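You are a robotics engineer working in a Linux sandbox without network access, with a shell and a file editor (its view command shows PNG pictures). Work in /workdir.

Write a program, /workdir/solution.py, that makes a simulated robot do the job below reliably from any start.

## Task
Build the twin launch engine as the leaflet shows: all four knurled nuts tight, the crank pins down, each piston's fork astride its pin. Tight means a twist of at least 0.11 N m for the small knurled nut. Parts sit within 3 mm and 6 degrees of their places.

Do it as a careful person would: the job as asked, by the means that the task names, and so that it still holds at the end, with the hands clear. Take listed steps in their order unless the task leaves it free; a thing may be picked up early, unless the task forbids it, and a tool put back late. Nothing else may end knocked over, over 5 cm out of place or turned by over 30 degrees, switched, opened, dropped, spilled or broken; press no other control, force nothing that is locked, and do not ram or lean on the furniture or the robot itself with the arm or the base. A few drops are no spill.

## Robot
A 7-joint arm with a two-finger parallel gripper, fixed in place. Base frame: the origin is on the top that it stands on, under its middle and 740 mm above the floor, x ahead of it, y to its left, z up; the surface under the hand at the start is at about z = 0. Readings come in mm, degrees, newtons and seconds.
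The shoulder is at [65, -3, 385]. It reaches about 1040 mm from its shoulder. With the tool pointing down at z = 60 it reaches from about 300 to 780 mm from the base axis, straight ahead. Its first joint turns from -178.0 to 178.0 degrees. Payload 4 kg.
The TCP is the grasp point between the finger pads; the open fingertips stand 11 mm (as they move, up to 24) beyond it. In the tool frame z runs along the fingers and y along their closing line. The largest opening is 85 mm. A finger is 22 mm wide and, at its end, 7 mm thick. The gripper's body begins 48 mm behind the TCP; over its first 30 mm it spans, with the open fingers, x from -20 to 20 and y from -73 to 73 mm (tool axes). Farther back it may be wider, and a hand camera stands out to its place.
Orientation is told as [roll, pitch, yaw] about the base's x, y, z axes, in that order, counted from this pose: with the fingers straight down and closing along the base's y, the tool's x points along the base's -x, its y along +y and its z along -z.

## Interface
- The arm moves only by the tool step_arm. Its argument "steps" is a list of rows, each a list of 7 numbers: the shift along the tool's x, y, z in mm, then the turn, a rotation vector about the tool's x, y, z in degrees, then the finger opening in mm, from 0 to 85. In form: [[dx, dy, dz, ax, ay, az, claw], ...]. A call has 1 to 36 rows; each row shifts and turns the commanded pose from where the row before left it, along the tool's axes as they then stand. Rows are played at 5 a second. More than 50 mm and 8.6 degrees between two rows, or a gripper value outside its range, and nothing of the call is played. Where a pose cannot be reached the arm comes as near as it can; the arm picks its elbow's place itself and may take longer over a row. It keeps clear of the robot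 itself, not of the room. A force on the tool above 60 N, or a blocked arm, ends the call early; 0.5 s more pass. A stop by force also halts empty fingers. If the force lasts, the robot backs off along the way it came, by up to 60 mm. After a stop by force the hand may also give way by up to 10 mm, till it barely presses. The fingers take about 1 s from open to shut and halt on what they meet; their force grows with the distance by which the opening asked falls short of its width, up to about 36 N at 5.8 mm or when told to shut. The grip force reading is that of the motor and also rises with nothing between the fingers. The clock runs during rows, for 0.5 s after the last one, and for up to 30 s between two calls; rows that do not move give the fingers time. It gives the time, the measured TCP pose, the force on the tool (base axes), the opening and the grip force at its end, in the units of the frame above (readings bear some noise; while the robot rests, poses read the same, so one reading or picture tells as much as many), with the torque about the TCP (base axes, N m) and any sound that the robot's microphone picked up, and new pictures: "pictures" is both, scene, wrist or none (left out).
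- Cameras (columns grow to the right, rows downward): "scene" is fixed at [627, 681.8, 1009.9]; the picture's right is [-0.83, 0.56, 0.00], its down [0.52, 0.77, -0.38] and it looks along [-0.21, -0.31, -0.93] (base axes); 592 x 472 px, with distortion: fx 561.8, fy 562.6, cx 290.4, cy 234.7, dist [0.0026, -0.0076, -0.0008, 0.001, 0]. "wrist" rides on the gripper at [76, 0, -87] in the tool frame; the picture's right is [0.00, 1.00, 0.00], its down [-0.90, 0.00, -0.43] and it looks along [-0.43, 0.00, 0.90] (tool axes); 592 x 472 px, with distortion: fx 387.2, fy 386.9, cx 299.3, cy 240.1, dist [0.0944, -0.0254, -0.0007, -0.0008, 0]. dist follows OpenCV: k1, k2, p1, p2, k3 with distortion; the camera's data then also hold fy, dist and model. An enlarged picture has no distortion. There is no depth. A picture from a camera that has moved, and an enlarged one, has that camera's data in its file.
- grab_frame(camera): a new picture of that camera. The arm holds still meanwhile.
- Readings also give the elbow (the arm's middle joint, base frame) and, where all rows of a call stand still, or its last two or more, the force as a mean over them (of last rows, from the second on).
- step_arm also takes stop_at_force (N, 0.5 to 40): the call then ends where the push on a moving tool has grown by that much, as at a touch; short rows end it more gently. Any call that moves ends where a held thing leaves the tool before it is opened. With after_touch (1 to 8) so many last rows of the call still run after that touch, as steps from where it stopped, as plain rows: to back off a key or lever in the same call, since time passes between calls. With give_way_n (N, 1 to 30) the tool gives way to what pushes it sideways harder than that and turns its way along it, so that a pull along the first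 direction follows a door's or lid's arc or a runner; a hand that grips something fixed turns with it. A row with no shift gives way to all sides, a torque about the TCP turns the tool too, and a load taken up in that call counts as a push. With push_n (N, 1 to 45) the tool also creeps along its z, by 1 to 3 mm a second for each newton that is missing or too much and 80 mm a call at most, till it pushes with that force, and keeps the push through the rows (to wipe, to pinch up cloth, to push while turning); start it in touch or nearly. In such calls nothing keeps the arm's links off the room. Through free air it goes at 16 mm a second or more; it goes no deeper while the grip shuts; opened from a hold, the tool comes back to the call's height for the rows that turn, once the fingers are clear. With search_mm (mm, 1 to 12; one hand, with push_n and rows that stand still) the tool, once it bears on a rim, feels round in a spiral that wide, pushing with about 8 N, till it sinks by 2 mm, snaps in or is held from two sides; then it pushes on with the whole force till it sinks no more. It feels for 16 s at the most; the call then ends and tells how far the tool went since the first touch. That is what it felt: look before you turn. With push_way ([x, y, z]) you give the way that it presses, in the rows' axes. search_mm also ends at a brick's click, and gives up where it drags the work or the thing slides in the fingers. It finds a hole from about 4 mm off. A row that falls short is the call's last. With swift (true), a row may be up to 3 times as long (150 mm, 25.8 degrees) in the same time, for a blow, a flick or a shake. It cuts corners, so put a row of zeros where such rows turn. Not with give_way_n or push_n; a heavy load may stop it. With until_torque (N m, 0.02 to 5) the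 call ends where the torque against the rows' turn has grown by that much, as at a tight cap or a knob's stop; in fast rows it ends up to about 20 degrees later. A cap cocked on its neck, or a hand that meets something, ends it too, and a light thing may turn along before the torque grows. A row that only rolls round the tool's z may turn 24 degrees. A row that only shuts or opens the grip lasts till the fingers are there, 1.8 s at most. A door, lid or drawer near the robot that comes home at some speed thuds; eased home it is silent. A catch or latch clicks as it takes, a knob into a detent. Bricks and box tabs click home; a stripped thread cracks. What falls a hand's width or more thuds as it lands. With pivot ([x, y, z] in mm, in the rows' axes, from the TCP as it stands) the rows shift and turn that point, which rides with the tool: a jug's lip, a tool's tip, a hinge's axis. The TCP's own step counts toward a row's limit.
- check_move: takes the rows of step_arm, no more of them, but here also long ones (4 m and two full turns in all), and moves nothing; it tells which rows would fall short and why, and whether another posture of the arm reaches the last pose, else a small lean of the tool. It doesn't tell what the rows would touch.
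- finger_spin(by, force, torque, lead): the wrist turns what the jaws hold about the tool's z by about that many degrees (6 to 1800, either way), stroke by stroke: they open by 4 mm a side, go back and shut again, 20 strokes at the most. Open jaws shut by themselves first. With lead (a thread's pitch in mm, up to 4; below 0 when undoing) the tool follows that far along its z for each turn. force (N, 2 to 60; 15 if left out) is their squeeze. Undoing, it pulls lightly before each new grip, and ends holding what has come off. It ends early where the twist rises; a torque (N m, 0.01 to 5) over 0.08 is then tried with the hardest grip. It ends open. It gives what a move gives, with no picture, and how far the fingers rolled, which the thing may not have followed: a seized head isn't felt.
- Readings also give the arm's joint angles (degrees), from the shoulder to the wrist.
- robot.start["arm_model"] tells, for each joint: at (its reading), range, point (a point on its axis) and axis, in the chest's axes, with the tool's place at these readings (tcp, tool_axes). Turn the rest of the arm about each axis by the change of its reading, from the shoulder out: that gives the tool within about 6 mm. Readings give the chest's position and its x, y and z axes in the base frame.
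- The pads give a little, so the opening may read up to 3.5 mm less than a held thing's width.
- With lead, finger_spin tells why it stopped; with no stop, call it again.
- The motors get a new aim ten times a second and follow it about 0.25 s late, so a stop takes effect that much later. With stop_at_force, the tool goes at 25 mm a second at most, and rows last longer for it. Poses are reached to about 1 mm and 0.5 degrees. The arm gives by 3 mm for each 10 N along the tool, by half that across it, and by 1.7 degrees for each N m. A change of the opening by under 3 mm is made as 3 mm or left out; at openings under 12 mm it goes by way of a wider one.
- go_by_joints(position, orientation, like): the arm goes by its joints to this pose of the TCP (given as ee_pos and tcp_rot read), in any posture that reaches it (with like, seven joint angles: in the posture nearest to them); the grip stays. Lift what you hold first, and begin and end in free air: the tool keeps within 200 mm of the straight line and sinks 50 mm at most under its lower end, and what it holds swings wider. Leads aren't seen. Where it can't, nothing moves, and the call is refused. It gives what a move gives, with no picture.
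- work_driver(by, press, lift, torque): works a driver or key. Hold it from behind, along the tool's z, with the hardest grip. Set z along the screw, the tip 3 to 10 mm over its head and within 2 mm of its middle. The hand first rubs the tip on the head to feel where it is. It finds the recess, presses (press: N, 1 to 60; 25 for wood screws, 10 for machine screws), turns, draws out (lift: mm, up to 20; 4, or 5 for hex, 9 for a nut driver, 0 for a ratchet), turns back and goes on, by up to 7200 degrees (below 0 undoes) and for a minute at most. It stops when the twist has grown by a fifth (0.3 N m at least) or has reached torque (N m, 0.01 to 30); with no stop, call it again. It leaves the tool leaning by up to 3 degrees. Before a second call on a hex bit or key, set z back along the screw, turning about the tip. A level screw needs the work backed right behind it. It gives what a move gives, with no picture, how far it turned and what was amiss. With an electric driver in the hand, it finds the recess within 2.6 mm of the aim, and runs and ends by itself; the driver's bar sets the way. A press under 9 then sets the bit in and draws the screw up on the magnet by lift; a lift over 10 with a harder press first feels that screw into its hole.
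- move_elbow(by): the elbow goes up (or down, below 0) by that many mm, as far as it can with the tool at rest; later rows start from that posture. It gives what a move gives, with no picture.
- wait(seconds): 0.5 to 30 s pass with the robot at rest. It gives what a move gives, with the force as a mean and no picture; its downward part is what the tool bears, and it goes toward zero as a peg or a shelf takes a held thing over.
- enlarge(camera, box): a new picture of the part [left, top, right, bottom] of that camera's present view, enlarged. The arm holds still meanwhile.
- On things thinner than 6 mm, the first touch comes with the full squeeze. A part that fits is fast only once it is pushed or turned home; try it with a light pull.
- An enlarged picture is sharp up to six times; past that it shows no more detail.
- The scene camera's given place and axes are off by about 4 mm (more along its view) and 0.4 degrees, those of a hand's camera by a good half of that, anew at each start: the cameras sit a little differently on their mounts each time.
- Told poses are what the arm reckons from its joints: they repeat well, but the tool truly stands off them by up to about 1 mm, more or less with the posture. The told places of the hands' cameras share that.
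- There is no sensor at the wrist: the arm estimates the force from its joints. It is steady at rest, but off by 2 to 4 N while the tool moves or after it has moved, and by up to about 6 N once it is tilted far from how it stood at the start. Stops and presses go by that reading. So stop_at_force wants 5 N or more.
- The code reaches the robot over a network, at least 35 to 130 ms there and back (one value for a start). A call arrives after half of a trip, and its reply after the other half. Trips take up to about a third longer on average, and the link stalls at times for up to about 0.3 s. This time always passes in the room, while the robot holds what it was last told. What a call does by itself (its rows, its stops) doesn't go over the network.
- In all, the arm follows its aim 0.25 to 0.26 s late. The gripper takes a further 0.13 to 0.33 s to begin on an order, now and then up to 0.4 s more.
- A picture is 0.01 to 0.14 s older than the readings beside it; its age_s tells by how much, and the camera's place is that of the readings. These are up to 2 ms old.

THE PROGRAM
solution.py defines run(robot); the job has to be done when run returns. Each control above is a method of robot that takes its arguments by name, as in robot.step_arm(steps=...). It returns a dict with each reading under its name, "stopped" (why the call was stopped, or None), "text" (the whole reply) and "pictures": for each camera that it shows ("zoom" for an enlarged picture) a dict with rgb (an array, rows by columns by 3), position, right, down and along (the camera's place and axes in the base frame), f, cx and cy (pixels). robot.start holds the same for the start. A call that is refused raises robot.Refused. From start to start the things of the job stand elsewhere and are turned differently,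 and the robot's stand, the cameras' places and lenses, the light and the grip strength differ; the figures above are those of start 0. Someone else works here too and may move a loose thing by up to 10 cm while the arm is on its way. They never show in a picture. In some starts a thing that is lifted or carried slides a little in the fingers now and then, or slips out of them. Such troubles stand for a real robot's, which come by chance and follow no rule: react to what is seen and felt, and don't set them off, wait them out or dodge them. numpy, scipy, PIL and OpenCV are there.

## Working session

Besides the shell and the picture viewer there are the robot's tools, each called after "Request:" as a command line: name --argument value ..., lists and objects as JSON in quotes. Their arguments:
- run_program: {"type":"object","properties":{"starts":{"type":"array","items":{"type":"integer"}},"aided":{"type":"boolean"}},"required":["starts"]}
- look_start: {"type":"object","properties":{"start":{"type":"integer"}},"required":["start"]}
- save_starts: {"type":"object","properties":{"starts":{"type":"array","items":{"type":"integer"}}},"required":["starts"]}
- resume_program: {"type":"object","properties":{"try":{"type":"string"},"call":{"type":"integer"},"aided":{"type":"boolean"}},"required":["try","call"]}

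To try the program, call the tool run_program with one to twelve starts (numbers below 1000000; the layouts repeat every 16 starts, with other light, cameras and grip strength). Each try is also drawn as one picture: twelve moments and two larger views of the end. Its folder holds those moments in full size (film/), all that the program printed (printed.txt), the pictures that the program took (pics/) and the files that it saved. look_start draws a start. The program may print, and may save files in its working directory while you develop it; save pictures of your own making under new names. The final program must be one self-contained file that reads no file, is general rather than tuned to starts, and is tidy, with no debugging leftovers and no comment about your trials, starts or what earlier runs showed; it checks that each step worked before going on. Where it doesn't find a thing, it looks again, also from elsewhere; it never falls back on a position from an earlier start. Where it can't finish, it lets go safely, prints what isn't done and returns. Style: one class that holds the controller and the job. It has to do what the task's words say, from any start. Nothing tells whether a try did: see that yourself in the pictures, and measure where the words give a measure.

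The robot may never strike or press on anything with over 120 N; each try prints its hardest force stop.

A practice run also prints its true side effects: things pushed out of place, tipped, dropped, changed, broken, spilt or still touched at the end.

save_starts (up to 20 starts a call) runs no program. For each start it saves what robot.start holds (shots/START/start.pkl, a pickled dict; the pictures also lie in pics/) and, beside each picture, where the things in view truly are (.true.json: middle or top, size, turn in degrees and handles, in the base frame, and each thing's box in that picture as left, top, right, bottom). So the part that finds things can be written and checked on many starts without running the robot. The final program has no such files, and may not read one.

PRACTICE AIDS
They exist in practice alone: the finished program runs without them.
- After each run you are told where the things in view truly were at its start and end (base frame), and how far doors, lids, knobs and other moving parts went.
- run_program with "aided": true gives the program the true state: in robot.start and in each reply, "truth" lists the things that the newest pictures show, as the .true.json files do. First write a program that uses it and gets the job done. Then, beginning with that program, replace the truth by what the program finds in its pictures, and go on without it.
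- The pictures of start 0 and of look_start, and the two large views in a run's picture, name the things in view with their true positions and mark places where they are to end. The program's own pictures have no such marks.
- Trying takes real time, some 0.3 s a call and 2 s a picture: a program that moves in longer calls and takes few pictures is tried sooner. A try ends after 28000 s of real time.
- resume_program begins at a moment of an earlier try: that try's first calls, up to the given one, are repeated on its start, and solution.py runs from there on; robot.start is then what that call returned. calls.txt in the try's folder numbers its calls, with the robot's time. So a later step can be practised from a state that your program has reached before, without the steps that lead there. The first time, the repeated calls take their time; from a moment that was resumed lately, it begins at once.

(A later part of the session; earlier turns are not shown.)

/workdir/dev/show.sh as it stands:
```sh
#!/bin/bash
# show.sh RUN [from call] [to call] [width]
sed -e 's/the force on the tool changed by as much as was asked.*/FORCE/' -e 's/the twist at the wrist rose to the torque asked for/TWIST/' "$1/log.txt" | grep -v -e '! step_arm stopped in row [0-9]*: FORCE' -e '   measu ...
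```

```bash
cd /workdir; cat src/70_job.py
```

```text
    # ------------------------------------------------------------ planning grips

    def standoff(self, thing, tool):
        """How far the tool backs off along itself till its fingertips are clear of a part."""
        return fingertip(20) + 12 - within(tool, carry(thing.pose, thing.shape.edges))[:, 2].min()

    def rate_pick(self, thing, tool, width):
        """The cost and the opening for taking a part at a tool pose, or None."""
        closed = hand_shape(round(width))
        least = self.hand_room(tool, width, thing)
        if least < 0.6 or distance(thing.shape, within(thing.pose, carry(tool, closed.probes))).min() < -0.9:
            return None
        reached = self.posture(tool)
        back = self.standoff(thing, tool)
        if not reached or not self.posture(tool @ shift(0, 0, -back)) or not postures(shift(0, 0, 25) @ tool):
            return None
        options = []
        for spare in (12, 7, 4):
            opening = min(width + spare, FULL_OPENING)
            room = least
            for step in np.linspace(0, back, 2 + int(back / 12)):
                if room > 0.5:
                    room = min(room, self.hand_room(tool @ shift(0, 0, -step), opening))
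            if room > 0.5:
                options.append((reached[0] + 2.5 / room, opening))
                if room > min(least, spare / 2) - 1:
                    break
        return min(options, default=None)

    def fitting(self, thing, seat, grasp, width):
        """The cost and the part's pose on the engine for the handiest way to fit what is so held, or None."""
        options = []
        back = -self.way_to(seat) * (seat.entries[0] + 12)
        poses = shift(0, 0, seat.proud) @ seat.pose @ PARTS[seat.kind].alike
        tools = self.bed.pose @ poses @ inverse(grasp)
        tilts, slants = tilt_of(tools), tilt_of(tools @ CAMERA)
        for number in np.flatnonzero((tilts < tilts.min() + 5) & (slants < 58)):
            tool = tools[number]
            reached = self.posture(tool)
            if reached and self.posture(shift(*back) @ tool):
                room = self.hand_room(tool, width + 6, thing)
                for clear, spare in ((tool, 0), (shift(*back / 2) @ tool, 0), (shift(*back) @ tool, 0),
                                     (tool @ shift(0, 0, -20), 6)):
                    if room > 0.5:
                        room = min(room, self.hand_room(clear, width + spare, thing))
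                if room > 0.5:
                    awkward = tilts[number] / 25 + (max(0, slants[number] - 30) / 25) ** 2 + abs(reached[1][6]) / 200
                    options.append((reached[0] + awkward + 1.5 / room, poses[number]))
        return min(options, key=lambda option: option[0], default=None)

    @staticmethod
    def restings(kind, grasp, width, rests=None):
        """Ways to set down what is so held: costs, and tool poses over the origin of a level top."""
        hand, options = hand_shape(round(min(width + 6, FULL_OPENING))), []
        for tool in [FINGERS_DOWN @ turn(Y, tilt) for tilt in range(-65, 66, 5)]:
            points = carry(tool @ grasp, SHAPES[kind].edges)
            tool = shift(*-points.mean(0)[:2], -points[:, 2].min()) @ tool
            drop = max(0, 1.2 - (carry(tool, hand.probes)[:, 2] - hand.room).min())
            lean = lean_of(kind, tool @ grasp)
            options += [(cost + 1.5 * abs(lean - wanted) / spare + drop / 2 + tilt_of(tool) / 60,
                         shift(0, 0, drop) @ tool)
                        for wanted, spare, cost in rests or PARTS[kind].rests
                        if abs(lean - wanted) <= spare and drop < (9 if rests else 4)]
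        return sorted(options, key=lambda option: option[0])

    def eased(self, thing, grip, tool, trials):
        """The room and the pose that random trials find near a cramped grip, which may end a little askew."""
        contact, tip, random = carry(tool, grip.contact), fingertip(grip.width), np.random.default_rng(0)
        axis, best = thing.pose[:3, 2], Record(room=-np.inf, tool=tool, width=grip.width, askew=0)
        for size in np.r_[0, np.geomspace(1, 0.15, trials)]:
            twist, (dx, dz) = random.normal(0, 9 * size, 3), random.normal(0, 2 * size, 2)
            trial = shift(*contact) @ turn(twist, 1) @ shift(*-contact) @ best.tool @ shift(dx, 0, dz)
            x, _, z = within(trial, contact)
            askew = (abs(90 - angle_between(trial[:3, 1], axis)) if PARTS[thing.kind].round
                     else angle_between(trial[:3, 1], tool[:3, 1]))
            if abs(x) < 9 and grip.contact[2] - 3 < z < min(grip.contact[2] + 3, tip - 1.5) and askew * grip.width < 170:
                room = min(reach_left(trial) / 5, self.hand_room(trial, grip.width, thing),
                           self.hand_room(trial, grip.width + 5)) - askew / 25
                if room > best.room:
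                    best = Record(room=room, tool=trial, width=grip.width, askew=askew)
        return best

    @staticmethod
    def choices(thing):
        """The grips on a part that are within reach and not too slanted, the plainest first."""
        part = PARTS[thing.kind]
        tools = thing.pose @ part.alike[:, None] @ np.array([grip.pose for grip in part.grips])
        priors = tilt_of(tools) / 30 + 3 * np.abs(tools[..., 2, 1]) + [grip.cost for grip in part.grips]
        usable = (tilt_of(tools) < 68) & (reach_left(tools) > 0)
        usable[1:, [grip.single for grip in part.grips]] = False
        return sorted((Record(prior=priors[alike, number], number=number, grip=part.grips[number], tool=tools[alike, number])
                       for alike, number in np.argwhere(usable)), key=lambda choice: choice.prior)

    def best_grip(self, thing, seat, sequels):
        """The handiest of the grips that can put a part on a seat or, with no seat given, set it down.

        How each grip goes on from there is kept in sequels.
        """
        found = []
        for choice in self.choices(thing):
            grip, number = choice.grip, choice.number
            if choice.prior > min([plan.cost - 1 for plan in found] + [20]) or len(found) > 40:
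                break
            if number not in sequels:
                grasp = inverse(grip.pose)
                sequels[number] = (self.fitting(thing, seat, grasp, grip.width) if seat else
                                   next(iter(self.restings(thing.kind, grasp, grip.width)), None))
            rated = sequels[number] and self.rate_pick(thing, choice.tool, grip.width)
            if rated:
                found.append(Record(cost=choice.prior + rated[0] + sequels[number][0], tool=choice.tool,
                                    width=grip.width, opening=rated[1], direct=seat is not None))
        return min(found, key=lambda plan: plan.cost, default=None)

    def cramped_grip(self, thing):
        """Any grip that gets a part out of a tight spot."""
        choices = self.choices(thing)
        roomiest = sorted(choices[::1 + len(choices) // 400], key=lambda c: -self.eased(thing, c.grip, c.tool, 0).room)
        for plan in sorted((self.eased(thing, c.grip, c.tool, 500) for c in roomiest[:6]), key=lambda plan: -plan.room):
            rated = self.rate_pick(thing, plan.tool, plan.width)
            if rated:
                plan.cost, plan.opening, plan.direct = *rated, False
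                return plan
        return None

    def plan(self, thing, seat):
        """The best grip on a part: one that can fit it, or else one that can set it down more handily."""
        return self.best_grip(thing, seat, {}) or self.best_grip(thing, None, {}) or self.cramped_grip(thing)

    # ------------------------------------------------------------ taking and letting go

    def reach(self, goal):
        """Travels to a pose; one that it cannot get to is left out of the next plans."""
        if not self.travel(goal):
            self.barred.append(goal)
            raise InterruptedError("the arm found no free way")

    def grip(self, thing, tool, width, opening):
        """Shuts the fingers on a part, at a tool pose that a last look corrects."""
        grip = inverse(thing.pose) @ tool
        back = shift(0, 0, -self.standoff(thing, tool))
        self.set_claw(opening)
        self.reach(tool @ back)
        view = self.snap_thing(thing, 6)
        seen = judge([view], thing.shape, thing.pose, self.others(thing), self.wood, leeway((3, 3, 0.01), 0.01), COARSE)
        log("  pre", seen.score, seen.colour, seen.pose[:3, 3] - thing.pose[:3, 3])
        if seen.worth < 0.17 or length(seen.pose[:3, 3] - thing.pose[:3, 3]) > 3:
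            self.lose(thing, "is no longer where it was")
        goal = seen.pose @ grip @ inverse(view.tool) @ self.tool
        if self.move(goal, 5, stop_at_force=12):
            self.set_claw(0)
            self.width = width
            log("  closed", self.opening, width, self.reply["finger_force"])
            if self.grip_holds():
                self.held, self.grasp = thing, inverse(grip)
                return
            self.set_claw(opening)
        self.move(goal @ back)
        raise InterruptedError(f"the fingers did not get hold of the {thing.kind}")

    def lift(self):
        """Lifts the held part clear of the holder or the place that it stood in."""
        thing = self.held
        stowed = self.room(carry(shift(0, 0, 12) @ thing.pose, thing.shape.points)).min() < 2
        if not self.move(shift(0, 0, 22 + 10 * stowed) @ self.aim, 3, stop_at_force=25):
            raise InterruptedError(f"the {thing.kind} is caught on something")
        self.look_in_hand()

    def look_in_hand(self):
        """Measures how the held part sits in the fingers, where it may have slid. Tells whether it could."""
        thing = self.held
        view = self.snap_thing(thing, 8)
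        pads, tip = leeway((3, 0.3, 3), (0.6, 8, 0.6), view.tool[:3, :3]), shift(0, 0, fingertip(self.width) - 4)
        slides = sorted(grid([0, -5, 5], [0, 5, 10], [0, -8, 8, -20, 20]), key=lambda slide: length(slide / (5, 5, 8)))
        best = None
        for x, z, angle in slides:
            start = view.tool @ tip @ shift(x, 0, z) @ turn(Y, angle) @ inverse(tip) @ self.grasp
            found = judge([view], thing.shape, start, self.others(thing), self.wood, pads, COARSE)
            best = found if best is None or found.worth > 1.1 * best.worth else best
            if best.worth > 0.42:
                break
        grasp = inverse(view.tool) @ best.pose
        log("  hand", self.opening, best.score, best.colour, (x, z, angle), grasp[:3, 3] - self.grasp[:3, 3], turn_vector(grasp[:3, :3] @ self.grasp[:3, :3].T))
        if best.worth > 0.2:
            self.grasp = grasp
        thing.pose = view.tool @ self.grasp
        return best.worth > 0.2

    def let_go(self):
        """Opens the fingers and backs away from the part."""
        thing, self.held = self.held, None
        thing.pose = self.tool @ self.grasp
        spare = next((s for s in (14, 10) if self.hand_room(self.tool, self.width + s, thing) > 1), 6)
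        self.set_claw(self.width + spare)
        self.move(self.aim @ shift(0, 0, -self.standoff(thing, self.aim)), 8)

    def parking(self, seat):
        """A tool pose for setting the held part down on the board, handy for its seat if one is given, or None."""
        thing, radius = self.held, self.held.shape.radius
        places = carry(self.kit, grid(np.arange(-340, 341, 15), np.arange(-160, 91, 15), [BOARD_TOP]))
        edge = -solid_distance(box("", 370, (-190, 120), 500), within(self.kit, places))
        free = np.min([edge] + [distance(t.shape, within(t.pose, places + height * Z))
                                for t in self.others(thing) if t.kind != "board" for height in (5, 40)], 0)
        costs = (60 / np.maximum(free - 0.8 * radius, 1) + np.abs(length(places[:, :2] - SHOULDER[:2]) - 480) / 150
                 + length(places - self.tool[:3, 3]) / 600)
        if self.last_seen is not None:
            costs += 20 * (length((places - self.last_seen)[:, :2]) < 130)
        hold = thing.kind, self.grasp, self.width
        restings = (self.restings(*hold) or self.restings(*hold, ANY_REST))[:3]
        options = [(costs[place] + cost, shift(*places[place]) @ turn(Z, yaw) @ resting)
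                   for place in np.argsort(costs)[:60:3] for cost, resting in restings for yaw in range(0, 360, 30)]
        rated, sequels = [], {}
        for cost, tool in sorted(options, key=lambda option: option[0]):
            reached = self.posture(tool)
            if (reached and self.room(carry(tool @ self.grasp, thing.shape.points) + 4 * Z).min() > 3
                    and min(self.hand_room(tool @ shift(0, 0, -back), self.width + 8) for back in (0, 20, 40)) > 0.5):
                lying = self.new_thing(thing.kind, tool @ self.grasp)
                sequel = seat and self.best_grip(lying, seat, sequels)
                across, _, upright = np.abs(lying.pose[:3, 2] @ self.kit[:3, :3])
                rolls_off = PARTS[thing.kind].round * (upright < 0.7) * across * (within(self.kit, tool[:3, 3])[1] < -40)
                rated.append((cost + reached[0] + 3 * rolls_off + (sequel.cost if sequel else 12), tool))
            if len(rated) > 12:
                break
        return min(rated, key=lambda option: option[0], default=(0, None))[1]

    def set_down(self, seat=None):
        """Puts the held part on a free piece of the board."""
        tool, before, edges = self.parking(seat), self.grasp, self.held.shape.edges
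        log("  park", tool is not None and within(self.kit, tool[:3, 3]), tool is not None and lean_of(self.held.kind, tool @ self.grasp))
        if tool is None:
            raise InterruptedError(f"there is no room to set the {self.held.kind} down")
        self.reach(shift(0, 0, 25) @ tool)
        self.look_in_hand()
        sunk = carry(tool @ before, edges)[:, 2].min() - carry(tool @ self.grasp, edges)[:, 2].min()
        if self.move(shift(0, 0, sunk + 4) @ tool, 6, stop_at_force=8):
            self.move(shift(0, 0, sunk) @ tool, 1, stop_at_force=6)
        if self.tool[2, 3] > tool[2, 3] + sunk + 9:
            self.last_seen = tool[:3, 3]
            raise InterruptedError(f"something is in the way of the {self.held.kind}")
        self.let_go()

    # ------------------------------------------------------------ fitting

    def way_to(self, seat):
        return self.bed.pose[:3, :3] @ seat.way

    def engine_shape(self, things):
        """One shape, in the engine's frame, for some of the things that make up the engine."""
        return make_shape([Record(**{**vars(solid), "pose": inverse(self.bed.pose) @ thing.pose @ solid.pose})
                           for thing in things for solid in thing.shape.solids + thing.shape.holes], 1.3)

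    def find_engine(self):
        """Measures anew where the bed, which is loose on the board, stands."""
        views, points = [], carry(self.bed.pose, self.bed.shape.points)
        for _ in range(3):
< truncated lines 256-259 >
...e(-30, 31, 3)], grid(*[np.arange(-104, 105, 4)] * 2, [0])
        starts = [bed.pose] + best_of(sweep(views, bed.shape, poses, offsets, 4, 250), poses, offsets, 4)
        found = max((fit(views, bed.shape, start, self.others(bed), level, (6, *COARSE)) for start in starts),
                    key=lambda result: result.score)
        log("  engine", found.score, within(self.kit, found.pose[:3, 3]), turn_vector(found.pose[:3, :3] @ self.kit[:3, :3].T))
        if found.score < 0.25:
            raise InterruptedError("the engine bed could not be measured")
        pose = shift(*found.pose[:3, 3]) @ turn(Z, np.degrees(np.arctan2(found.pose[1, 0], found.pose[0, 0])))
        for thing in self.things:
            if thing.seat:
                thing.pose = pose @ inverse(self.bed.pose) @ thing.pose
        self.bed.pose, self.engine_lost = pose, False

    def sight_engine(self, seat):
        """The engine's pose, going by the parts around a seat as the camera now sees them."""
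        engine, guides = self.bed.pose, [thing for kind in seat.guides for thing in self.fitted(kind)]
        view = self.snap(carry(engine @ shift(*seat.pose[:2, 3], seat.mouth), grid([-55, 55], [-45, 45], [-25, 0])))
        others = [thing for thing in self.things if not any(thing is guide for guide in guides)]
        found = fit([view], self.engine_shape(guides), engine, others, leeway((2, 2, 0.005), 0.01), (3, *FINE))
        log("  guide", found.score, found.extent, within(engine, found.pose[:3, 3]))
        if found.score < 0.22 or length(found.pose[:2, 3] - engine[:2, 3]) > 2.5:
            self.engine_lost = True
            raise InterruptedError("the engine is not where it was")
        return found.pose

    def line_up(self, seat, place):
        """The tool pose that puts the held part on its seat, going by what the camera sees of both."""
        if not self.look_in_hand():
            raise InterruptedError(f"it cannot be seen how the {seat.kind} is held")
        pose = self.sight_engine(seat) @ place
        if PARTS[seat.kind].round:
            pose = nearest_alike(seat.kind, pose, self.held.pose)
        elif seat.kind == "crank":
            _, y, z = self.held.pose[:3, 2] @ pose[:3, :3]
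            pose = pose @ turn(X, np.degrees(np.arctan2(-y, z)))
        return pose @ inverse(self.held.pose) @ self.tool

    def push(self, goal, way, depth, stride):
        """Pushes the held part on till it is depth before its place. Tells how far before its place it is."""
        for force in (7, 12):
            if self.move(shift(*-way * depth) @ goal, stride, stop_at_force=force):
                break
            log("  stop", within(goal, self.tool[:3, 3]), self.reply["ft_force"])
            if (goal[:3, 3] - self.tool[:3, 3]) @ way < max(depth, 0) + 1:
                break
        return (goal[:3, 3] - self.tool[:3, 3]) @ way

    def slide_on(self, seat, place, feel):
        """Takes the held part past its guides, feeling for them if need be. Tells whether it went home."""
        way, goal = self.way_to(seat), self.line_up(seat, place)
        for entry in seat.entries:
            if self.push(goal, way, entry + 3, 4) > entry + 6:
                return False
            goal = self.line_up(seat, place)
            self.move(shift(*-way * (entry + 2)) @ goal, 2, stop_at_force=12)
            past = max(entry - 6, 1)
            if self.push(goal, way, past, 1.2) > past + 2.5:
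                if not feel:
                    return False
                self.call("step_arm", steps=[[0] * 7] * 3, push_n=8, search_mm=3, push_way=(way @ self.tool[:3, :3]).tolist())
                self.aim = self.tool
                goal = shift(*way * ((goal[:3, 3] - self.tool[:3, 3]) @ way)) @ self.tool
        self.push(goal, way, 2, 2.5)
        short = self.push(goal, way, -3, 1)
        log("  home", seat.kind, short, within(goal, self.tool[:3, 3]), self.reply["ft_force"])
        return short < np.clip(entry / 3, 3.5, 6)

    def insert(self, seat, place):
        """Brings the held part to its seat and pushes it home, or else draws it back."""
        way, home = self.way_to(seat), False
        self.reach(shift(*-way * (seat.entries[0] + 12)) @ self.bed.pose @ place @ inverse(self.grasp))
        start = self.aim[:3, 3]
        self.former.append(self.new_thing(seat.kind, self.bed.pose @ place))
        try:
            home = self.slide_on(seat, place, self.held.failures > 1)
        finally:
            if self.held and not home:
                self.move(shift(*way * ((start - self.aim[:3, 3]) @ way)) @ self.aim, 3, stop_at_force=25)
        if not home:
            raise InterruptedError(f"the {seat.kind} did not go home")

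    def sight(self, thing):
        """A fit of a part close to the hand, which also tells where it is in the tool's frame."""
        view = self.snap_thing(thing, 7)
        found = judge([view], thing.shape, thing.pose, self.others(thing), self.wood, leeway(2, 3), COARSE)
        found.in_tool = inverse(view.tool) @ found.pose
        return found

    def turn_nut(self, angle, strokes):
        """Turns the nut between the fingers in strokes, following its thread."""
        rows = angle // 24
        stroke = ([[0, 0, 0, 0, 0, 0, 0]] + [[0, 0, 0.1 * (row % 2), 0, 0, 24, 0] for row in range(rows)]
                  + [[0, 0, 0, 0, 0, 0, self.claw]] + [[0, 0, 0, 0, 0, -24, self.claw]] * rows)
        if not self.call("step_arm", steps=stroke * strokes)["stopped"]:
            self.aim = self.aim @ shift(0, 0, 0.1 * (rows // 2) * strokes)

    def tighten(self, nut, seat):
        """Runs a nut down its stud with the tool on the stud's axis, and tightens it."""
        hold = shift(0, 0, fingertip(17) - 1)
        tools = [shift(*nut.pose[:3, 3] + 18 * Z) @ hold @ turn(Z, yaw) @ FINGERS_DOWN for yaw in range(0, 360, 15)]
        upright = min(tools, key=lambda tool: abs(postures(tool)[0][1][6] - 96) if postures(tool) else np.inf)
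        self.set_claw(26)
        self.reach(upright)
        tight = False
        for number in range(12):
            seen = self.sight(nut)
            height = seen.pose[2, 3] - seat.pose[2, 3]
            log("  nut", seen.score, height, seen.in_tool[:3, 3], self.reply["ft_force"])
            if seen.worth < 0.17:
                self.move(shift(0, 0, 18) @ self.aim)
                self.lose(nut, "is no longer on its stud")
            nut.pose = seen.pose
            if tight:
                break
            self.move(hold @ frame(carry(self.tool, seen.in_tool[:3, 3]), upright[:3, :3]), 5, stop_at_force=10)
            if height > 2.6 and number < 6:
                self.turn_nut(192, 2)
            else:
                tight = "twist" in str(self.call("finger_spin", by=800, lead=PITCH, torque=0.12)["stopped"])
                self.aim = self.tool
                if tight:
                    self.turn_nut(72, 2)
            nut.pose[2, 3] = self.tool[2, 3] - hold[2, 3]
        self.move(shift(0, 0, 18) @ self.aim)
        if not tight or height > 3.5:
            raise InterruptedError("the nut did not get tight")
        nut.pose = self.bed.pose @ seat.pose

    def true_crank(self):
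        """Slides and rolls the crank by its sleeve till it lies centred with its pins down."""
        crank, seat = self.fitted("crank")[0], SEATS[0]
        before, springback = 90, 0
        for _ in range(6):
            self.set_claw(FULL_OPENING)
            views = self.close_views(crank)
            engine = fit(views, self.bed.shape, self.bed.pose, self.others(self.bed), leeway((2, 2, 0.005), 0.01)).pose
            bearings = leeway((3, 0.01, 0.01), (20, 0.01, 0.01), engine[:3, :3])
            found = max((fit(views, crank.shape, engine @ seat.pose @ turn(X, roll), self.others(crank), bearings, COARSE)
                         for roll in range(0, 360, 30)), key=lambda result: result.score)
            place = inverse(engine @ seat.pose) @ found.pose
            crank.pose = self.bed.pose @ seat.pose @ place
            slid, roll = place[0, 3], np.degrees(np.arctan2(place[2, 1], place[1, 1]))
            log("  crank", found.score, slid, roll)
            if found.score < 0.25:
                break
            if abs(slid) < 1 and abs(roll) < 3:
                return
            before, springback = roll, springback + 0.7 * roll * (abs(before) < 20 and abs(roll) < 20)
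            half = np.clip((roll + springback) / 2, -30, 30)
            poses = [[self.bed.pose @ seat.pose @ shift(x, 0, 0) @ turn(X, lean) @ turn(Z, yaw) @ FINGERS_DOWN
                      @ shift(0, 0, 4 - fingertip(20)) for x, lean in ((slid, half), (0, -half))] for yaw in (0, 180)]
            poses = [pair for pair in poses if all(map(self.posture, pair))]
            if not poses:
                break
            first, last = min(poses, key=lambda pair: self.posture(pair[0])[0])
            self.grip(crank, first, 19.8, 32)
            pivot, steps = shift(0, 0, fingertip(20) - 4), 1 + int(abs(half) / 3)
            start = self.aim @ pivot
            for share in np.linspace(0, 1, steps + 1)[1:]:
                axis = self.bed.pose[:3, 0]
                self.move(frame(start[:3, 3] - share * slid * axis, (turn(axis, -2 * half * share) @ start)[:3, :3])
                          @ inverse(pivot), 10)
            self.let_go()
        raise InterruptedError("the crank could not be set with its pins down")

    # ------------------------------------------------------------ the job

    def fetch(self, seat):
        """Picks up a part for a seat. Tells whether the grip is meant to fit it."""
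        if not self.loose(seat.kind) or self.last_seen is not None:
            self.look_for_missing()
        if not self.loose(seat.kind):
            raise InterruptedError(f"no {seat.kind} was found")
        thing = min(self.loose(seat.kind), key=lambda t: (t.failures, length(t.pose[:3, 3] - self.kit[:3, 3])))
        self.set_claw(FULL_OPENING)
        self.inspect(thing)
        plan = self.plan(thing, seat)
        log("plan", plan and (plan.cost, plan.direct, plan.width, plan.opening, angle_between(plan.tool[:3, 2], -Z)))
        thing.failures += 1
        if plan is None:
            self.barred = []
            if thing.failures > 2:
                self.doubt(thing, "cannot be gripped where it lies")
            raise InterruptedError(f"the {thing.kind} cannot be gripped where it lies")
        self.grip(thing, plan.tool, plan.width, plan.opening)
        thing.failures = 0
        self.lift()
        return plan.direct

    def sits(self, thing, place, views, plainly=True):
        """Whether the pictures show a part at its place. One that shows only in part is held to less."""
        there, near = (judge(views, thing.shape, start, self.others(thing), self.wood, leeway(2, 3), reaches)
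                       for start, reaches in ((place, FINE), (thing.pose, COARSE)))
        best = there if there.worth > 0.88 * near.worth else near
        off, askew = misfit(thing.kind, best.pose, place)
        log("  sits", best.worth, best.colour, best.pose[:3, 3] - place[:3, 3], off, askew, there.worth, near.worth, best.extent)
        return off < 3.5 and (best.worth > 0.2 and (askew < 6 or thing.kind == "crank") if plainly else best.worth > 0.14)

    def fit_part(self, seat):
        """Puts a part on a seat, or at least sets it down so that it can be gripped more handily."""
        if not self.held and not self.fetch(seat):
            return self.set_down(seat)
        thing, place = self.held, shift(0, 0, seat.proud) @ seat.pose
        thing.failures += 1
        chosen = self.fitting(thing, seat, self.grasp, self.width) if thing.failures < 4 else None
        if chosen is None:
            thing.failures = 0
            return self.set_down(seat)
        self.insert(seat, chosen[1])
        self.let_go()
        thing.failures = 0
        view = self.snap_thing(thing, 7)
        if not self.sits(thing, self.sight_engine(seat) @ place, [view]):
            self.set_claw(FULL_OPENING)
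            if not self.sits(thing, self.bed.pose @ place, self.close_views(thing)):
                raise InterruptedError(f"the {seat.kind} does not sit right")
        thing.seat, thing.pose, self.barred = seat, self.bed.pose @ place, []

    def step(self, seat):
        """Works at a step of the leaflet. Tells whether it is done."""
        if self.engine_lost:
            self.find_engine()
        if not self.on_seat(seat):
            self.fit_part(seat)
        thing = self.on_seat(seat)
        if thing and seat.kind == "nut":
            self.tighten(thing, seat)
        if thing and seat.kind in ("crank", "wheel"):
            self.true_crank()
        return thing is not None

    def on_seat(self, seat):
        return next((thing for thing in self.things if thing.seat is seat), None)

    def attempt(self, action, *arguments):
        """Tries an action once. Tells whether it ran through and did not say that it is unfinished."""
        try:
            return action(*arguments) is not False
        except (InterruptedError, self.robot.Refused) as trouble:
            log("TROUBLE", trouble)
            self.trouble = str(trouble)
            return False

    def persist(self, times, action, *arguments):
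        return any(self.attempt(action, *arguments) for _ in range(times))

    def misplaced(self):
        """The fitted parts that a last look from three sides does not show on their seats."""
        views, points = [], np.vstack([carry(t.pose, t.shape.points) for t in self.things if t.seat])
        self.set_claw(FULL_OPENING)
        for _ in range(3):
            if self.look_at(points, 330, views):
                self.call("wait", seconds=0.5)
                views.append(self.snap(points))
        engine = fit(views, self.bed.shape, self.bed.pose, self.others(self.bed), leeway((2, 2, 0.005), 0.3), COARSE).pose
        return [t.kind for t in self.things if t.seat and not self.sits(t, engine @ t.seat.pose, views, False)]

    def stand_back(self):
        """Lets go of what is still held, on the board if it can, and takes the hand clear."""
        if self.held and not self.persist(3, lambda: self.set_down() if self.held else None):
            self.move(shift(0, 0, -self.aim[2, 3]) @ self.aim, 5, stop_at_force=6)
            self.let_go()
        self.rise(400)

    def build(self):
        """Does the whole job, and prints what is not done."""
        undone = list(SEATS)
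        if self.persist(3, self.find_kit) and self.persist(3, self.survey):
            while undone and self.persist(12, self.step, undone[0]):
                undone.pop(0)
        if undone:
            print(f"Not done, because {self.trouble}:", ", ".join(seat.kind for seat in undone))
        else:
            self.attempt(lambda: print("Out of place at the last look:", ", ".join(self.misplaced()) or "nothing"))
        self.persist(2, self.stand_back)


def run(robot):
    EngineBuilder(robot).build()
```

```bash
cd /workdir; dev/show.sh runs/052_start77 870 1000 170 | head -90; ls runs/052_start77
```

```text
873   guide 0.45 1108.89 [0.27 0.01 0.00]
873   sits 0.57 0.73 [-0.92 0.07 1.04] 1.22 0.29 0.57 0.57 100.67
873 == seat piston [24.0 0.00 48.0]
880 inspect piston 2 [284.7 49.4 11.64] 0.07 0.55 0.85 (1.11 0.03)
880 plan (2.24 True 8 20 0.07)
886   pre 0.59 0.98 [-0.79 -0.51 0.00]
888   closed 8.10 8 37.90
891   hand 8.10 0.55 1.00 (0 0 0) [-0.50 -0.82 -0.84] [0.29 -0.63 -0.12]
893    ! go_by_joints heard: thud | stopped: the held thing left the tool; the commanded pose is now the measured one
893   slip 0.00 28.40 [189.8 -22.4 265.3]
893 TROUBLE the piston slipped out of the fingers
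893 == seat piston [24.0 0.00 48.0]
917 inspect piston 2 [177.4 -14.01 20.2] 88.46 0.48 0.99 (1.17 1.05)
917 plan (4.14 False 8 20 14.30)
922   pre 0.48 1.00 [-0.10 0.57 0.00]
924   closed 7.60 8 37.80
927   hand 7.60 0.53 1.00 (0 0 0) [-0.31 -0.09 1.02] [0.00 -0.02 -0.02]
927   park [200.2 -100.1 44.6] 89.98
932   hand 7.60 0.59 1.00 (0 0 0) [0.25 0.06 -0.80] [0.00 0.21 0.05]
936 == seat piston [24.0 0.00 48.0]
944 inspect piston 2 [341.2 -101.1 18.18] 88.79 0.42 0.98 (3.30 5.67)
944 plan (2.55 False 8 20 5.62)
949   pre 0.38 1.00 [-1.65 0.04 -0.00]
951   closed 8.10 8 37.40
954   hand 8.10 0.51 1.00 (0 0 0) [2.54 0.02 -2.45] [0.00 -0.18 -0.03]
954   park [345.7 -100.0 52.2] 85.18
959   hand 8.10 0.61 1.00 (0 0 0) [-0.50 -0.10 -0.40] [-0.00 -0.47 0.01]
963 == seat piston [24.0 0.00 48.0]
971 inspect piston 2 [206.7 -98.7 18.69] 88.06 0.39 0.82 (6.64 4.75)
971 plan (13.55 True 8 20 29.84)
976   pre 0.46 0.45 [0.46 0.25 0.00]
978   closed 8.10 8 37.90
981   hand 8.10 0.61 1.00 (0 0 0) [1.92 -0.11 -4.06] [0.05 -0.68 -0.11]
981   park [203.8 -141.0 40.0] 90.68
986   hand 8.10 0.42 1.00 (0 0 8) [10.84 0.89 12.71] [0.46 7.06 -0.45]
990 == seat piston [24.0 0.00 48.0]
998 inspect piston 2 [335.0 -62.6 18.26] 88.31 0.46 0.95 (11.13 5.63)
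998 plan (8.48 True 8 20 28.38)
calls.txt
film
film.png
first
log.txt
pics
printed.txt
solution.py
state_0051.pkl
state_0094.pkl
state_0121.pkl
state_0146.pkl
state_0182.pkl
state_0211.pkl
state_0247.pkl
state_0316.pkl
state_0381.pkl
state_0448.pkl
state_0515.pkl
state_0574.pkl
state_0610.pkl
state_0645.pkl
state_0681.pkl
state_0716.pkl
state_0751.pkl
state_0792.pkl
state_0829.pkl
state_0873.pkl
state_0893.pkl
state_0936.pkl
state_0963.pkl
state_0990.pkl
state_1015.pkl
state_1040.pkl
state_1065.pkl
state_1090.pkl
state_1115.pkl
state_1140.pkl
state_1165.pkl
state_1190.pkl
```

```bash
cd /workdir; dev/show.sh runs/052_start77 1000 1200 170 | head -70; cat src/25_parts.py
```

```text
1003   pre 0.44 0.40 [-2.26 -1.06 0.00]
1005   closed 8.10 8 38.10
1008   hand 8.10 0.51 1.00 (0 0 0) [4.49 -0.07 -5.19] [0.12 -0.06 0.09]
1008   park [207.9 -139.0 49.8] 85.06
1011   hand 8.10 0.52 1.00 (0 0 0) [2.12 -0.38 0.35] [0.04 0.80 0.17]
1015 == seat piston [24.0 0.00 48.0]
1023 inspect piston 2 [336.3 -64.6 18.66] 88.32 0.46 0.96 (8.54 4.55)
1023 plan (8.35 True 8 20 28.41)
1028   pre 0.45 0.34 [-1.42 -0.75 0.00]
1030   closed 8.10 8 38.00
1033   hand 8.10 0.52 0.99 (0 0 0) [4.46 -0.29 -4.32] [0.05 0.26 0.24]
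1033   park [205.9 -140.0 40.0] 89.74
1036   hand 8.10 0.54 1.00 (0 0 0) [1.71 -0.33 0.23] [0.30 0.63 -0.04]
1040 == seat piston [24.0 0.00 48.0]
1048 inspect piston 2 [336.9 -63.0 18.55] 88.38 0.46 0.96 (6.02 2.60)
1048 plan (8.46 True 8 20 28.46)
1053   pre 0.45 0.35 [-2.12 -0.89 0.00]
1055   closed 8.10 8 37.80
1058   hand 8.10 0.52 1.00 (0 0 0) [4.87 0.25 -5.31] [0.09 -0.07 -0.03]
1058   park [208.3 -138.9 49.8] 85.07
1061   hand 8.10 0.53 1.00 (0 0 0) [1.06 0.05 -0.31] [-0.04 0.27 0.02]
1065 == seat piston [24.0 0.00 48.0]
1073 inspect piston 2 [336.8 -63.3 18.40] 88.34 0.46 0.95 (8.19 3.98)
1073 plan (8.47 True 8 20 28.42)
1078   pre 0.43 0.38 [-2.14 -1.04 0.00]
1080   closed 8.10 8 37.40
1083   hand 8.10 0.52 1.00 (0 0 0) [5.28 0.36 -5.19] [0.11 0.27 -0.09]
1083   park [208.6 -138.8 50.1] 84.73
1086   hand 8.10 0.53 1.00 (0 0 0) [1.52 -0.28 1.06] [-0.35 0.82 0.04]
1090 == seat piston [24.0 0.00 48.0]
1098 inspect piston 2 [331.5 -54.4 17.62] 88.33 0.39 0.96 (14.41 54.87)
1098 plan (14.24 True 8 12 24.36)
1103   pre 0.36 0.81 [-1.73 -1.26 0.00]
1105   closed 8.10 8 38.20
1108   hand 8.10 0.52 0.51 (0 0 0) [3.12 0.31 -3.74] [0.20 -0.09 -0.20]
1108   park [208.7 -138.5 40.2] 90.09
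1111   hand 8.10 0.49 0.54 (0 0 0) [0.56 -0.25 0.02] [0.33 0.25 -0.05]
1115 == seat piston [24.0 0.00 48.0]
1123 inspect piston 2 [334.0 -62.5 14.55] 85.20 0.44 0.92 (4.06 13.42)
1123 plan (6.04 True 8 20 40.24)
1128   pre 0.44 1.00 [0.77 0.40 0.00]
1130   closed 8.10 8 38.10
1133   hand 8.10 0.57 1.00 (0 0 0) [2.20 0.01 -2.50] [0.12 -0.04 0.02]
1133   park [201.2 -142.9 43.8] 85.04
1136   hand 8.10 0.56 1.00 (0 0 0) [-0.11 0.03 3.18] [-0.02 0.66 -0.05]
1140 == seat piston [24.0 0.00 48.0]
1148 inspect piston 2 [336.3 -63.2 15.07] 85.22 0.44 0.92 (2.09 13.39)
1148 plan (6.07 True 8 20 40.25)
1153   pre 0.45 1.00 [1.51 1.26 0.00]
1155   closed 8.10 8 37.70
1158   hand 8.10 0.54 1.00 (0 0 0) [2.40 -0.03 -2.35] [-0.16 0.30 0.03]
1158   park [201.1 -142.6 46.0] 84.70
1161   hand 8.10 0.53 1.00 (0 0 0) [-1.37 -0.04 3.75] [0.02 0.34 0.14]
1165 == seat piston [24.0 0.00 48.0]
1173 inspect piston 2 [337.0 -62.1 15.76] 86.31 0.41 0.96 (4.34 2.93)
1173 plan (6.48 True 8 20 41.36)
1178   pre 0.44 1.00 [-0.59 -0.04 0.00]
1180   closed 8.10 8 37.90
1183   hand 8.10 0.50 1.00 (0 0 0) [1.15 -0.22 -2.22] [-0.05 -0.04 0.15]
1183   park [200.2 -143.1 45.3] 85.04
1186   hand 8.10 0.49 1.00 (0 0 0) [1.73 -0.04 -1.02] [-0.21 0.73 -0.15]
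1191 END 16


# ---------------------------------------------------------------- grips and seats

def grips(width, point, across, pitches, depths, offsets=(0, -4, 4, -7, 7), cost=0.0, above=Z, single=False):
    """Tool poses in a part's frame: from above and closing along `across`, then pitched about that.

    The fingertips reach a depth beyond the point, and the pads stand off its middle by an offset.
    A single grip does not repeat with the turns that leave the part alike.
    """
    plain = frame(point, np.array([np.cross(above, across), across, -above]).T)
    return [Record(pose=plain @ turn(Y, pitch) @ shift(offset, 0, depth - fingertip(width)), width=width, single=single,
                   contact=np.array([-offset, 0, fingertip(width) - depth]), cost=cost + abs(offset) / 8 + 0.4 * number)
            for pitch in pitches for number, depth in enumerate(depths) for offset in offsets]


def crank_grips():
    """By the sleeve; else across a pair of webs, or along both pairs on the side of the pins."""
    found = []
    for side in BOTH:
        found += grips(19.8, (0, 0, 0), side * Y, (0, -12, 12), (6, 3.5), (0,))
        found += grips(69.8, (0, 0, -12), side * X, range(-90, 91, 6), (5,), (-5.5, 5.5), 1.5, single=True)
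        for x, roll in itertools.product((-24, 24), (0, 80, -80)):
            _, across, above = turn(X, roll)[:3, :3].T
            width = 26.7 if roll else 19.6
            found += grips(width, (x, 0, -3.6 * bool(roll)), side * across, (0,), (5,), (0,), 1.5, above, True)
    return found


def spins(axis, step, flips=False):
    return np.array([turn(axis, angle) @ flip for angle in np.arange(0, 360, step)
                     for flip in (np.eye(4), turn(X, 180))[:1 + flips]])


HALF_TURN, FULL_TURN = range(-90, 91, 15), range(-180, 180, 15)
ANY_REST = [(lean, 45, 0) for lean in (0, 90, 180)]

# For each kind of part:
#   axis, round, ends_alike: its main axis, and its symmetry about and along that axis
#   lies, lies_oddly: the pitch of that axis and the roll about it, plainly or against something
#   alike: the turns that leave it as it is, as far as gripping and fitting go
#   rests: the leans of its up axis at which it may be set down, with their tolerance and cost
PARTS = {
    "crank": Record(
        count=1, axis=0, round=False, ends_alike=False, alike=spins(X, 7.5), up=X, rests=[(90, 8, 0)],
        lies=[(0, 0), (0, 78), (0, -78)], lies_oddly=((0, 7, -7, 15, -15, 23, -23, 32, -32), (0, 78, -78)),
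        grips=crank_grips()),
    "platform": Record(
        count=1, axis=0, round=False, ends_alike=True, alike=spins(Z, 180, True), up=Z, rests=[(0, 12, 0)],
        lies=[(0, 0)], lies_oddly=((0, 10, 20, 30), (0, 15, -15, 30, -30, 90)),
        grips=[grip for x in (0, -20, 20)
               for grip in grips(56, (x, 0, 0), Y, range(-45, 46, 15), (7, 3), (0, -6, 6), abs(x) / 15)]),
    "piston": Record(
        count=2, axis=2, round=False, ends_alike=False, alike=spins(Z, 180), up=Z, rests=[(90, 10, 0)],
        lies=[(3, 90)], lies_oddly=((4, -7, 15, -15, 25, -25, 35, -35), (90, 0)),
        grips=[grip for angle in range(0, 180, 15) for grip in
               grips(8, (0, 0, 143), carry(turn(Z, angle), Y), HALF_TURN, (6, 3), (0, -6, 6), min(angle, 180 - angle) / 90)]),
    "wheel": Record(
        count=1, axis=2, round=True, ends_alike=True, alike=spins(Z, 7.5, True), up=Z, rests=[(90, 4, 0), (0, 10, 6)],
        lies=[(0, 0), (90, 0)], lies_oddly=(range(0, 91, 15), (0,)),
        grips=grips(71.8, (0, 0, 0), Y, HALF_TURN, (8, 5))),
    "pillar": Record(
        count=4, axis=2, round=True, ends_alike=True, alike=spins(Z, 15, True), up=Z, rests=[(90, 10, 0)],
        lies=[(0, 0)], lies_oddly=((0, 10, 20, 30, 42, 55, 90), (0,)),
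        grips=grips(12, (0, 0, 30), Y, HALF_TURN, (8, 4), (0, -6, 6))),
    "cylinder": Record(
        count=2, axis=2, round=True, ends_alike=False, alike=spins(Z, 15), up=Z, rests=[(0, 8, 0), (90, 10, 6)],
        lies=[(90, 0), (0, 0)], lies_oddly=(HALF_TURN, (0,)),
        grips=grips(37, (0, 0, 42), Y, FULL_TURN, (9,), (0,)) + grips(37, (0, 0, 19), Y, FULL_TURN, (8,), (0,), 1)),
    "keep": Record(
        count=2, axis=1, round=False, ends_alike=True, alike=spins(Z, 180), up=Z, rests=[(0, 32, 0), (90, 20, 6)],
        lies=[(0, 0), (0, 90), (0, -90)], lies_oddly=((0, 12, 24), (0, 22, -22, 90, -90, 180)),
        grips=grips(57.7, (0, 0, 0), Y, FULL_TURN, (3.5, 1.5)) + [
            grip for y in (-20, 20, 0) for grip in grips(15.7, (0, y, 0), X, HALF_TURN, (3.5, 1.5), cost=0.5)]),
    "head": Record(
        count=2, axis=2, round=True, ends_alike=False, alike=spins(Z, 15), up=Z, rests=[(0, 25, 0), (90, 45, 6)],
        lies=[(90, 0)], lies_oddly=(HALF_TURN, (0,)),
        grips=grips(18, (0, 0, 16.5), Y, HALF_TURN, (4, 2)) + grips(38, (0, 0, 8.5), Y, FULL_TURN, (5, 2), cost=1)),
    "nut": Record(
        count=4, axis=2, round=True, ends_alike=False, alike=spins(Z, 15), up=Z, rests=[(0, 25, 0), (90, 20, 6)],
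        lies=[(90, 0)], lies_oddly=((-90, 0, 45, 68), (0,)),
        grips=grips(16.9, (0, 0, 1), Y, FULL_TURN, (2.6, 4.5))
        + grips(16.9, (0, 0, 1), Y, (-165, 165), (0.5, -0.5), (0, -2, 2), 0.5)),
}


def seat(kind, place, entries, guides, mouth, way=-Z, pose=np.eye(4), proud=0.0):
    """Where a part belongs on the engine, and the way that it goes on.

    Pushed on, it stays proud of its place by so much; entries tell how far before that it meets its
    guides, and mouth at what height these are best seen.
    """
    return Record(kind=kind, pose=shift(*place) @ pose, entries=entries, guides=guides, mouth=mouth, way=way,
                  proud=proud)


PITCH = 0.8
SEATS = ([seat("crank", (0, 0, SHAFT_HEIGHT), [24], ("bed",), 66)]
         + [seat("keep", (62 * a, 0, 71.85), [23], ("bed",), 72) for a in BOTH]
         + [seat("nut", (*at, 83.7), [5.5], ("bed", "keep"), 84, proud=5.5) for at in STUDS]
         + [seat("wheel", (90.8, 0, SHAFT_HEIGHT), [28], ("bed", "keep"), 66, -X, turn(Y, 90))]
         + [seat("pillar", (*at, 84.8), [8], ("bed",), 55) for at in SOCKETS]
         + [seat("platform", (0, 0, 129.3), [8], ("bed", "pillar"), 130)]
         + [seat("cylinder", (24 * a, 0, 127.3), [7], ("platform",), 135) for a in BOTH]
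         + [seat("piston", (24 * a, 0, 48), [131, 43], ("platform", "cylinder"), 175) for a in BOTH]
         + [seat("head", (24 * a, 0, 172.3), [25], ("platform", "cylinder"), 175) for a in BOTH])


def lean_of(kind, pose):
    """The angle between a part's up axis and the vertical."""
    lean = angle_between(pose[:3, :3] @ PARTS[kind].up, Z)
    return min(lean, 180 - lean) if kind == "platform" or PARTS[kind].ends_alike and PARTS[kind].round else lean


def nearest_alike(kind, pose, model):
    """The same part in the same place, with its frame turned as near to the model's as symmetry allows."""
    if kind != "crank":
        pose = max((pose @ alike for alike in PARTS[kind].alike), key=lambda p: (p * model)[:3, :3].sum())
    if PARTS[kind].round:
        x, y, _ = model[:3, 0] @ pose[:3, :3]
        pose = pose @ turn(Z, np.degrees(np.arctan2(y, x)))
    return pose


def misfit(kind, pose, model):
    """How far a part is from a pose, in mm and in degrees."""
    pose, middle = nearest_alike(kind, pose, model), SHAPES[kind].middle * (kind != "crank")
    return length(carry(pose, middle) - carry(model, middle)), length(turn_vector(pose[:3, :3] @ model[:3, :3].T))


def squared(kind, pose):
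    """The pose set exactly upright or flat if it is nearly so, else None."""
    up = pose[2, :3]
    plain = np.eye(3)[np.abs(up).argmax()] * np.sign(up)
    if PARTS[kind].round and abs(up[2]) < 0.5:
        plain = unit(up * (1, 1, 0))
    angle = angle_between(up, plain)
    if angle > 7 or kind == "crank":
        return None
    middle = SHAPES[kind].middle
    return pose @ shift(*middle) @ turn(unit(np.cross(plain, up)), angle) @ shift(*-middle)
```

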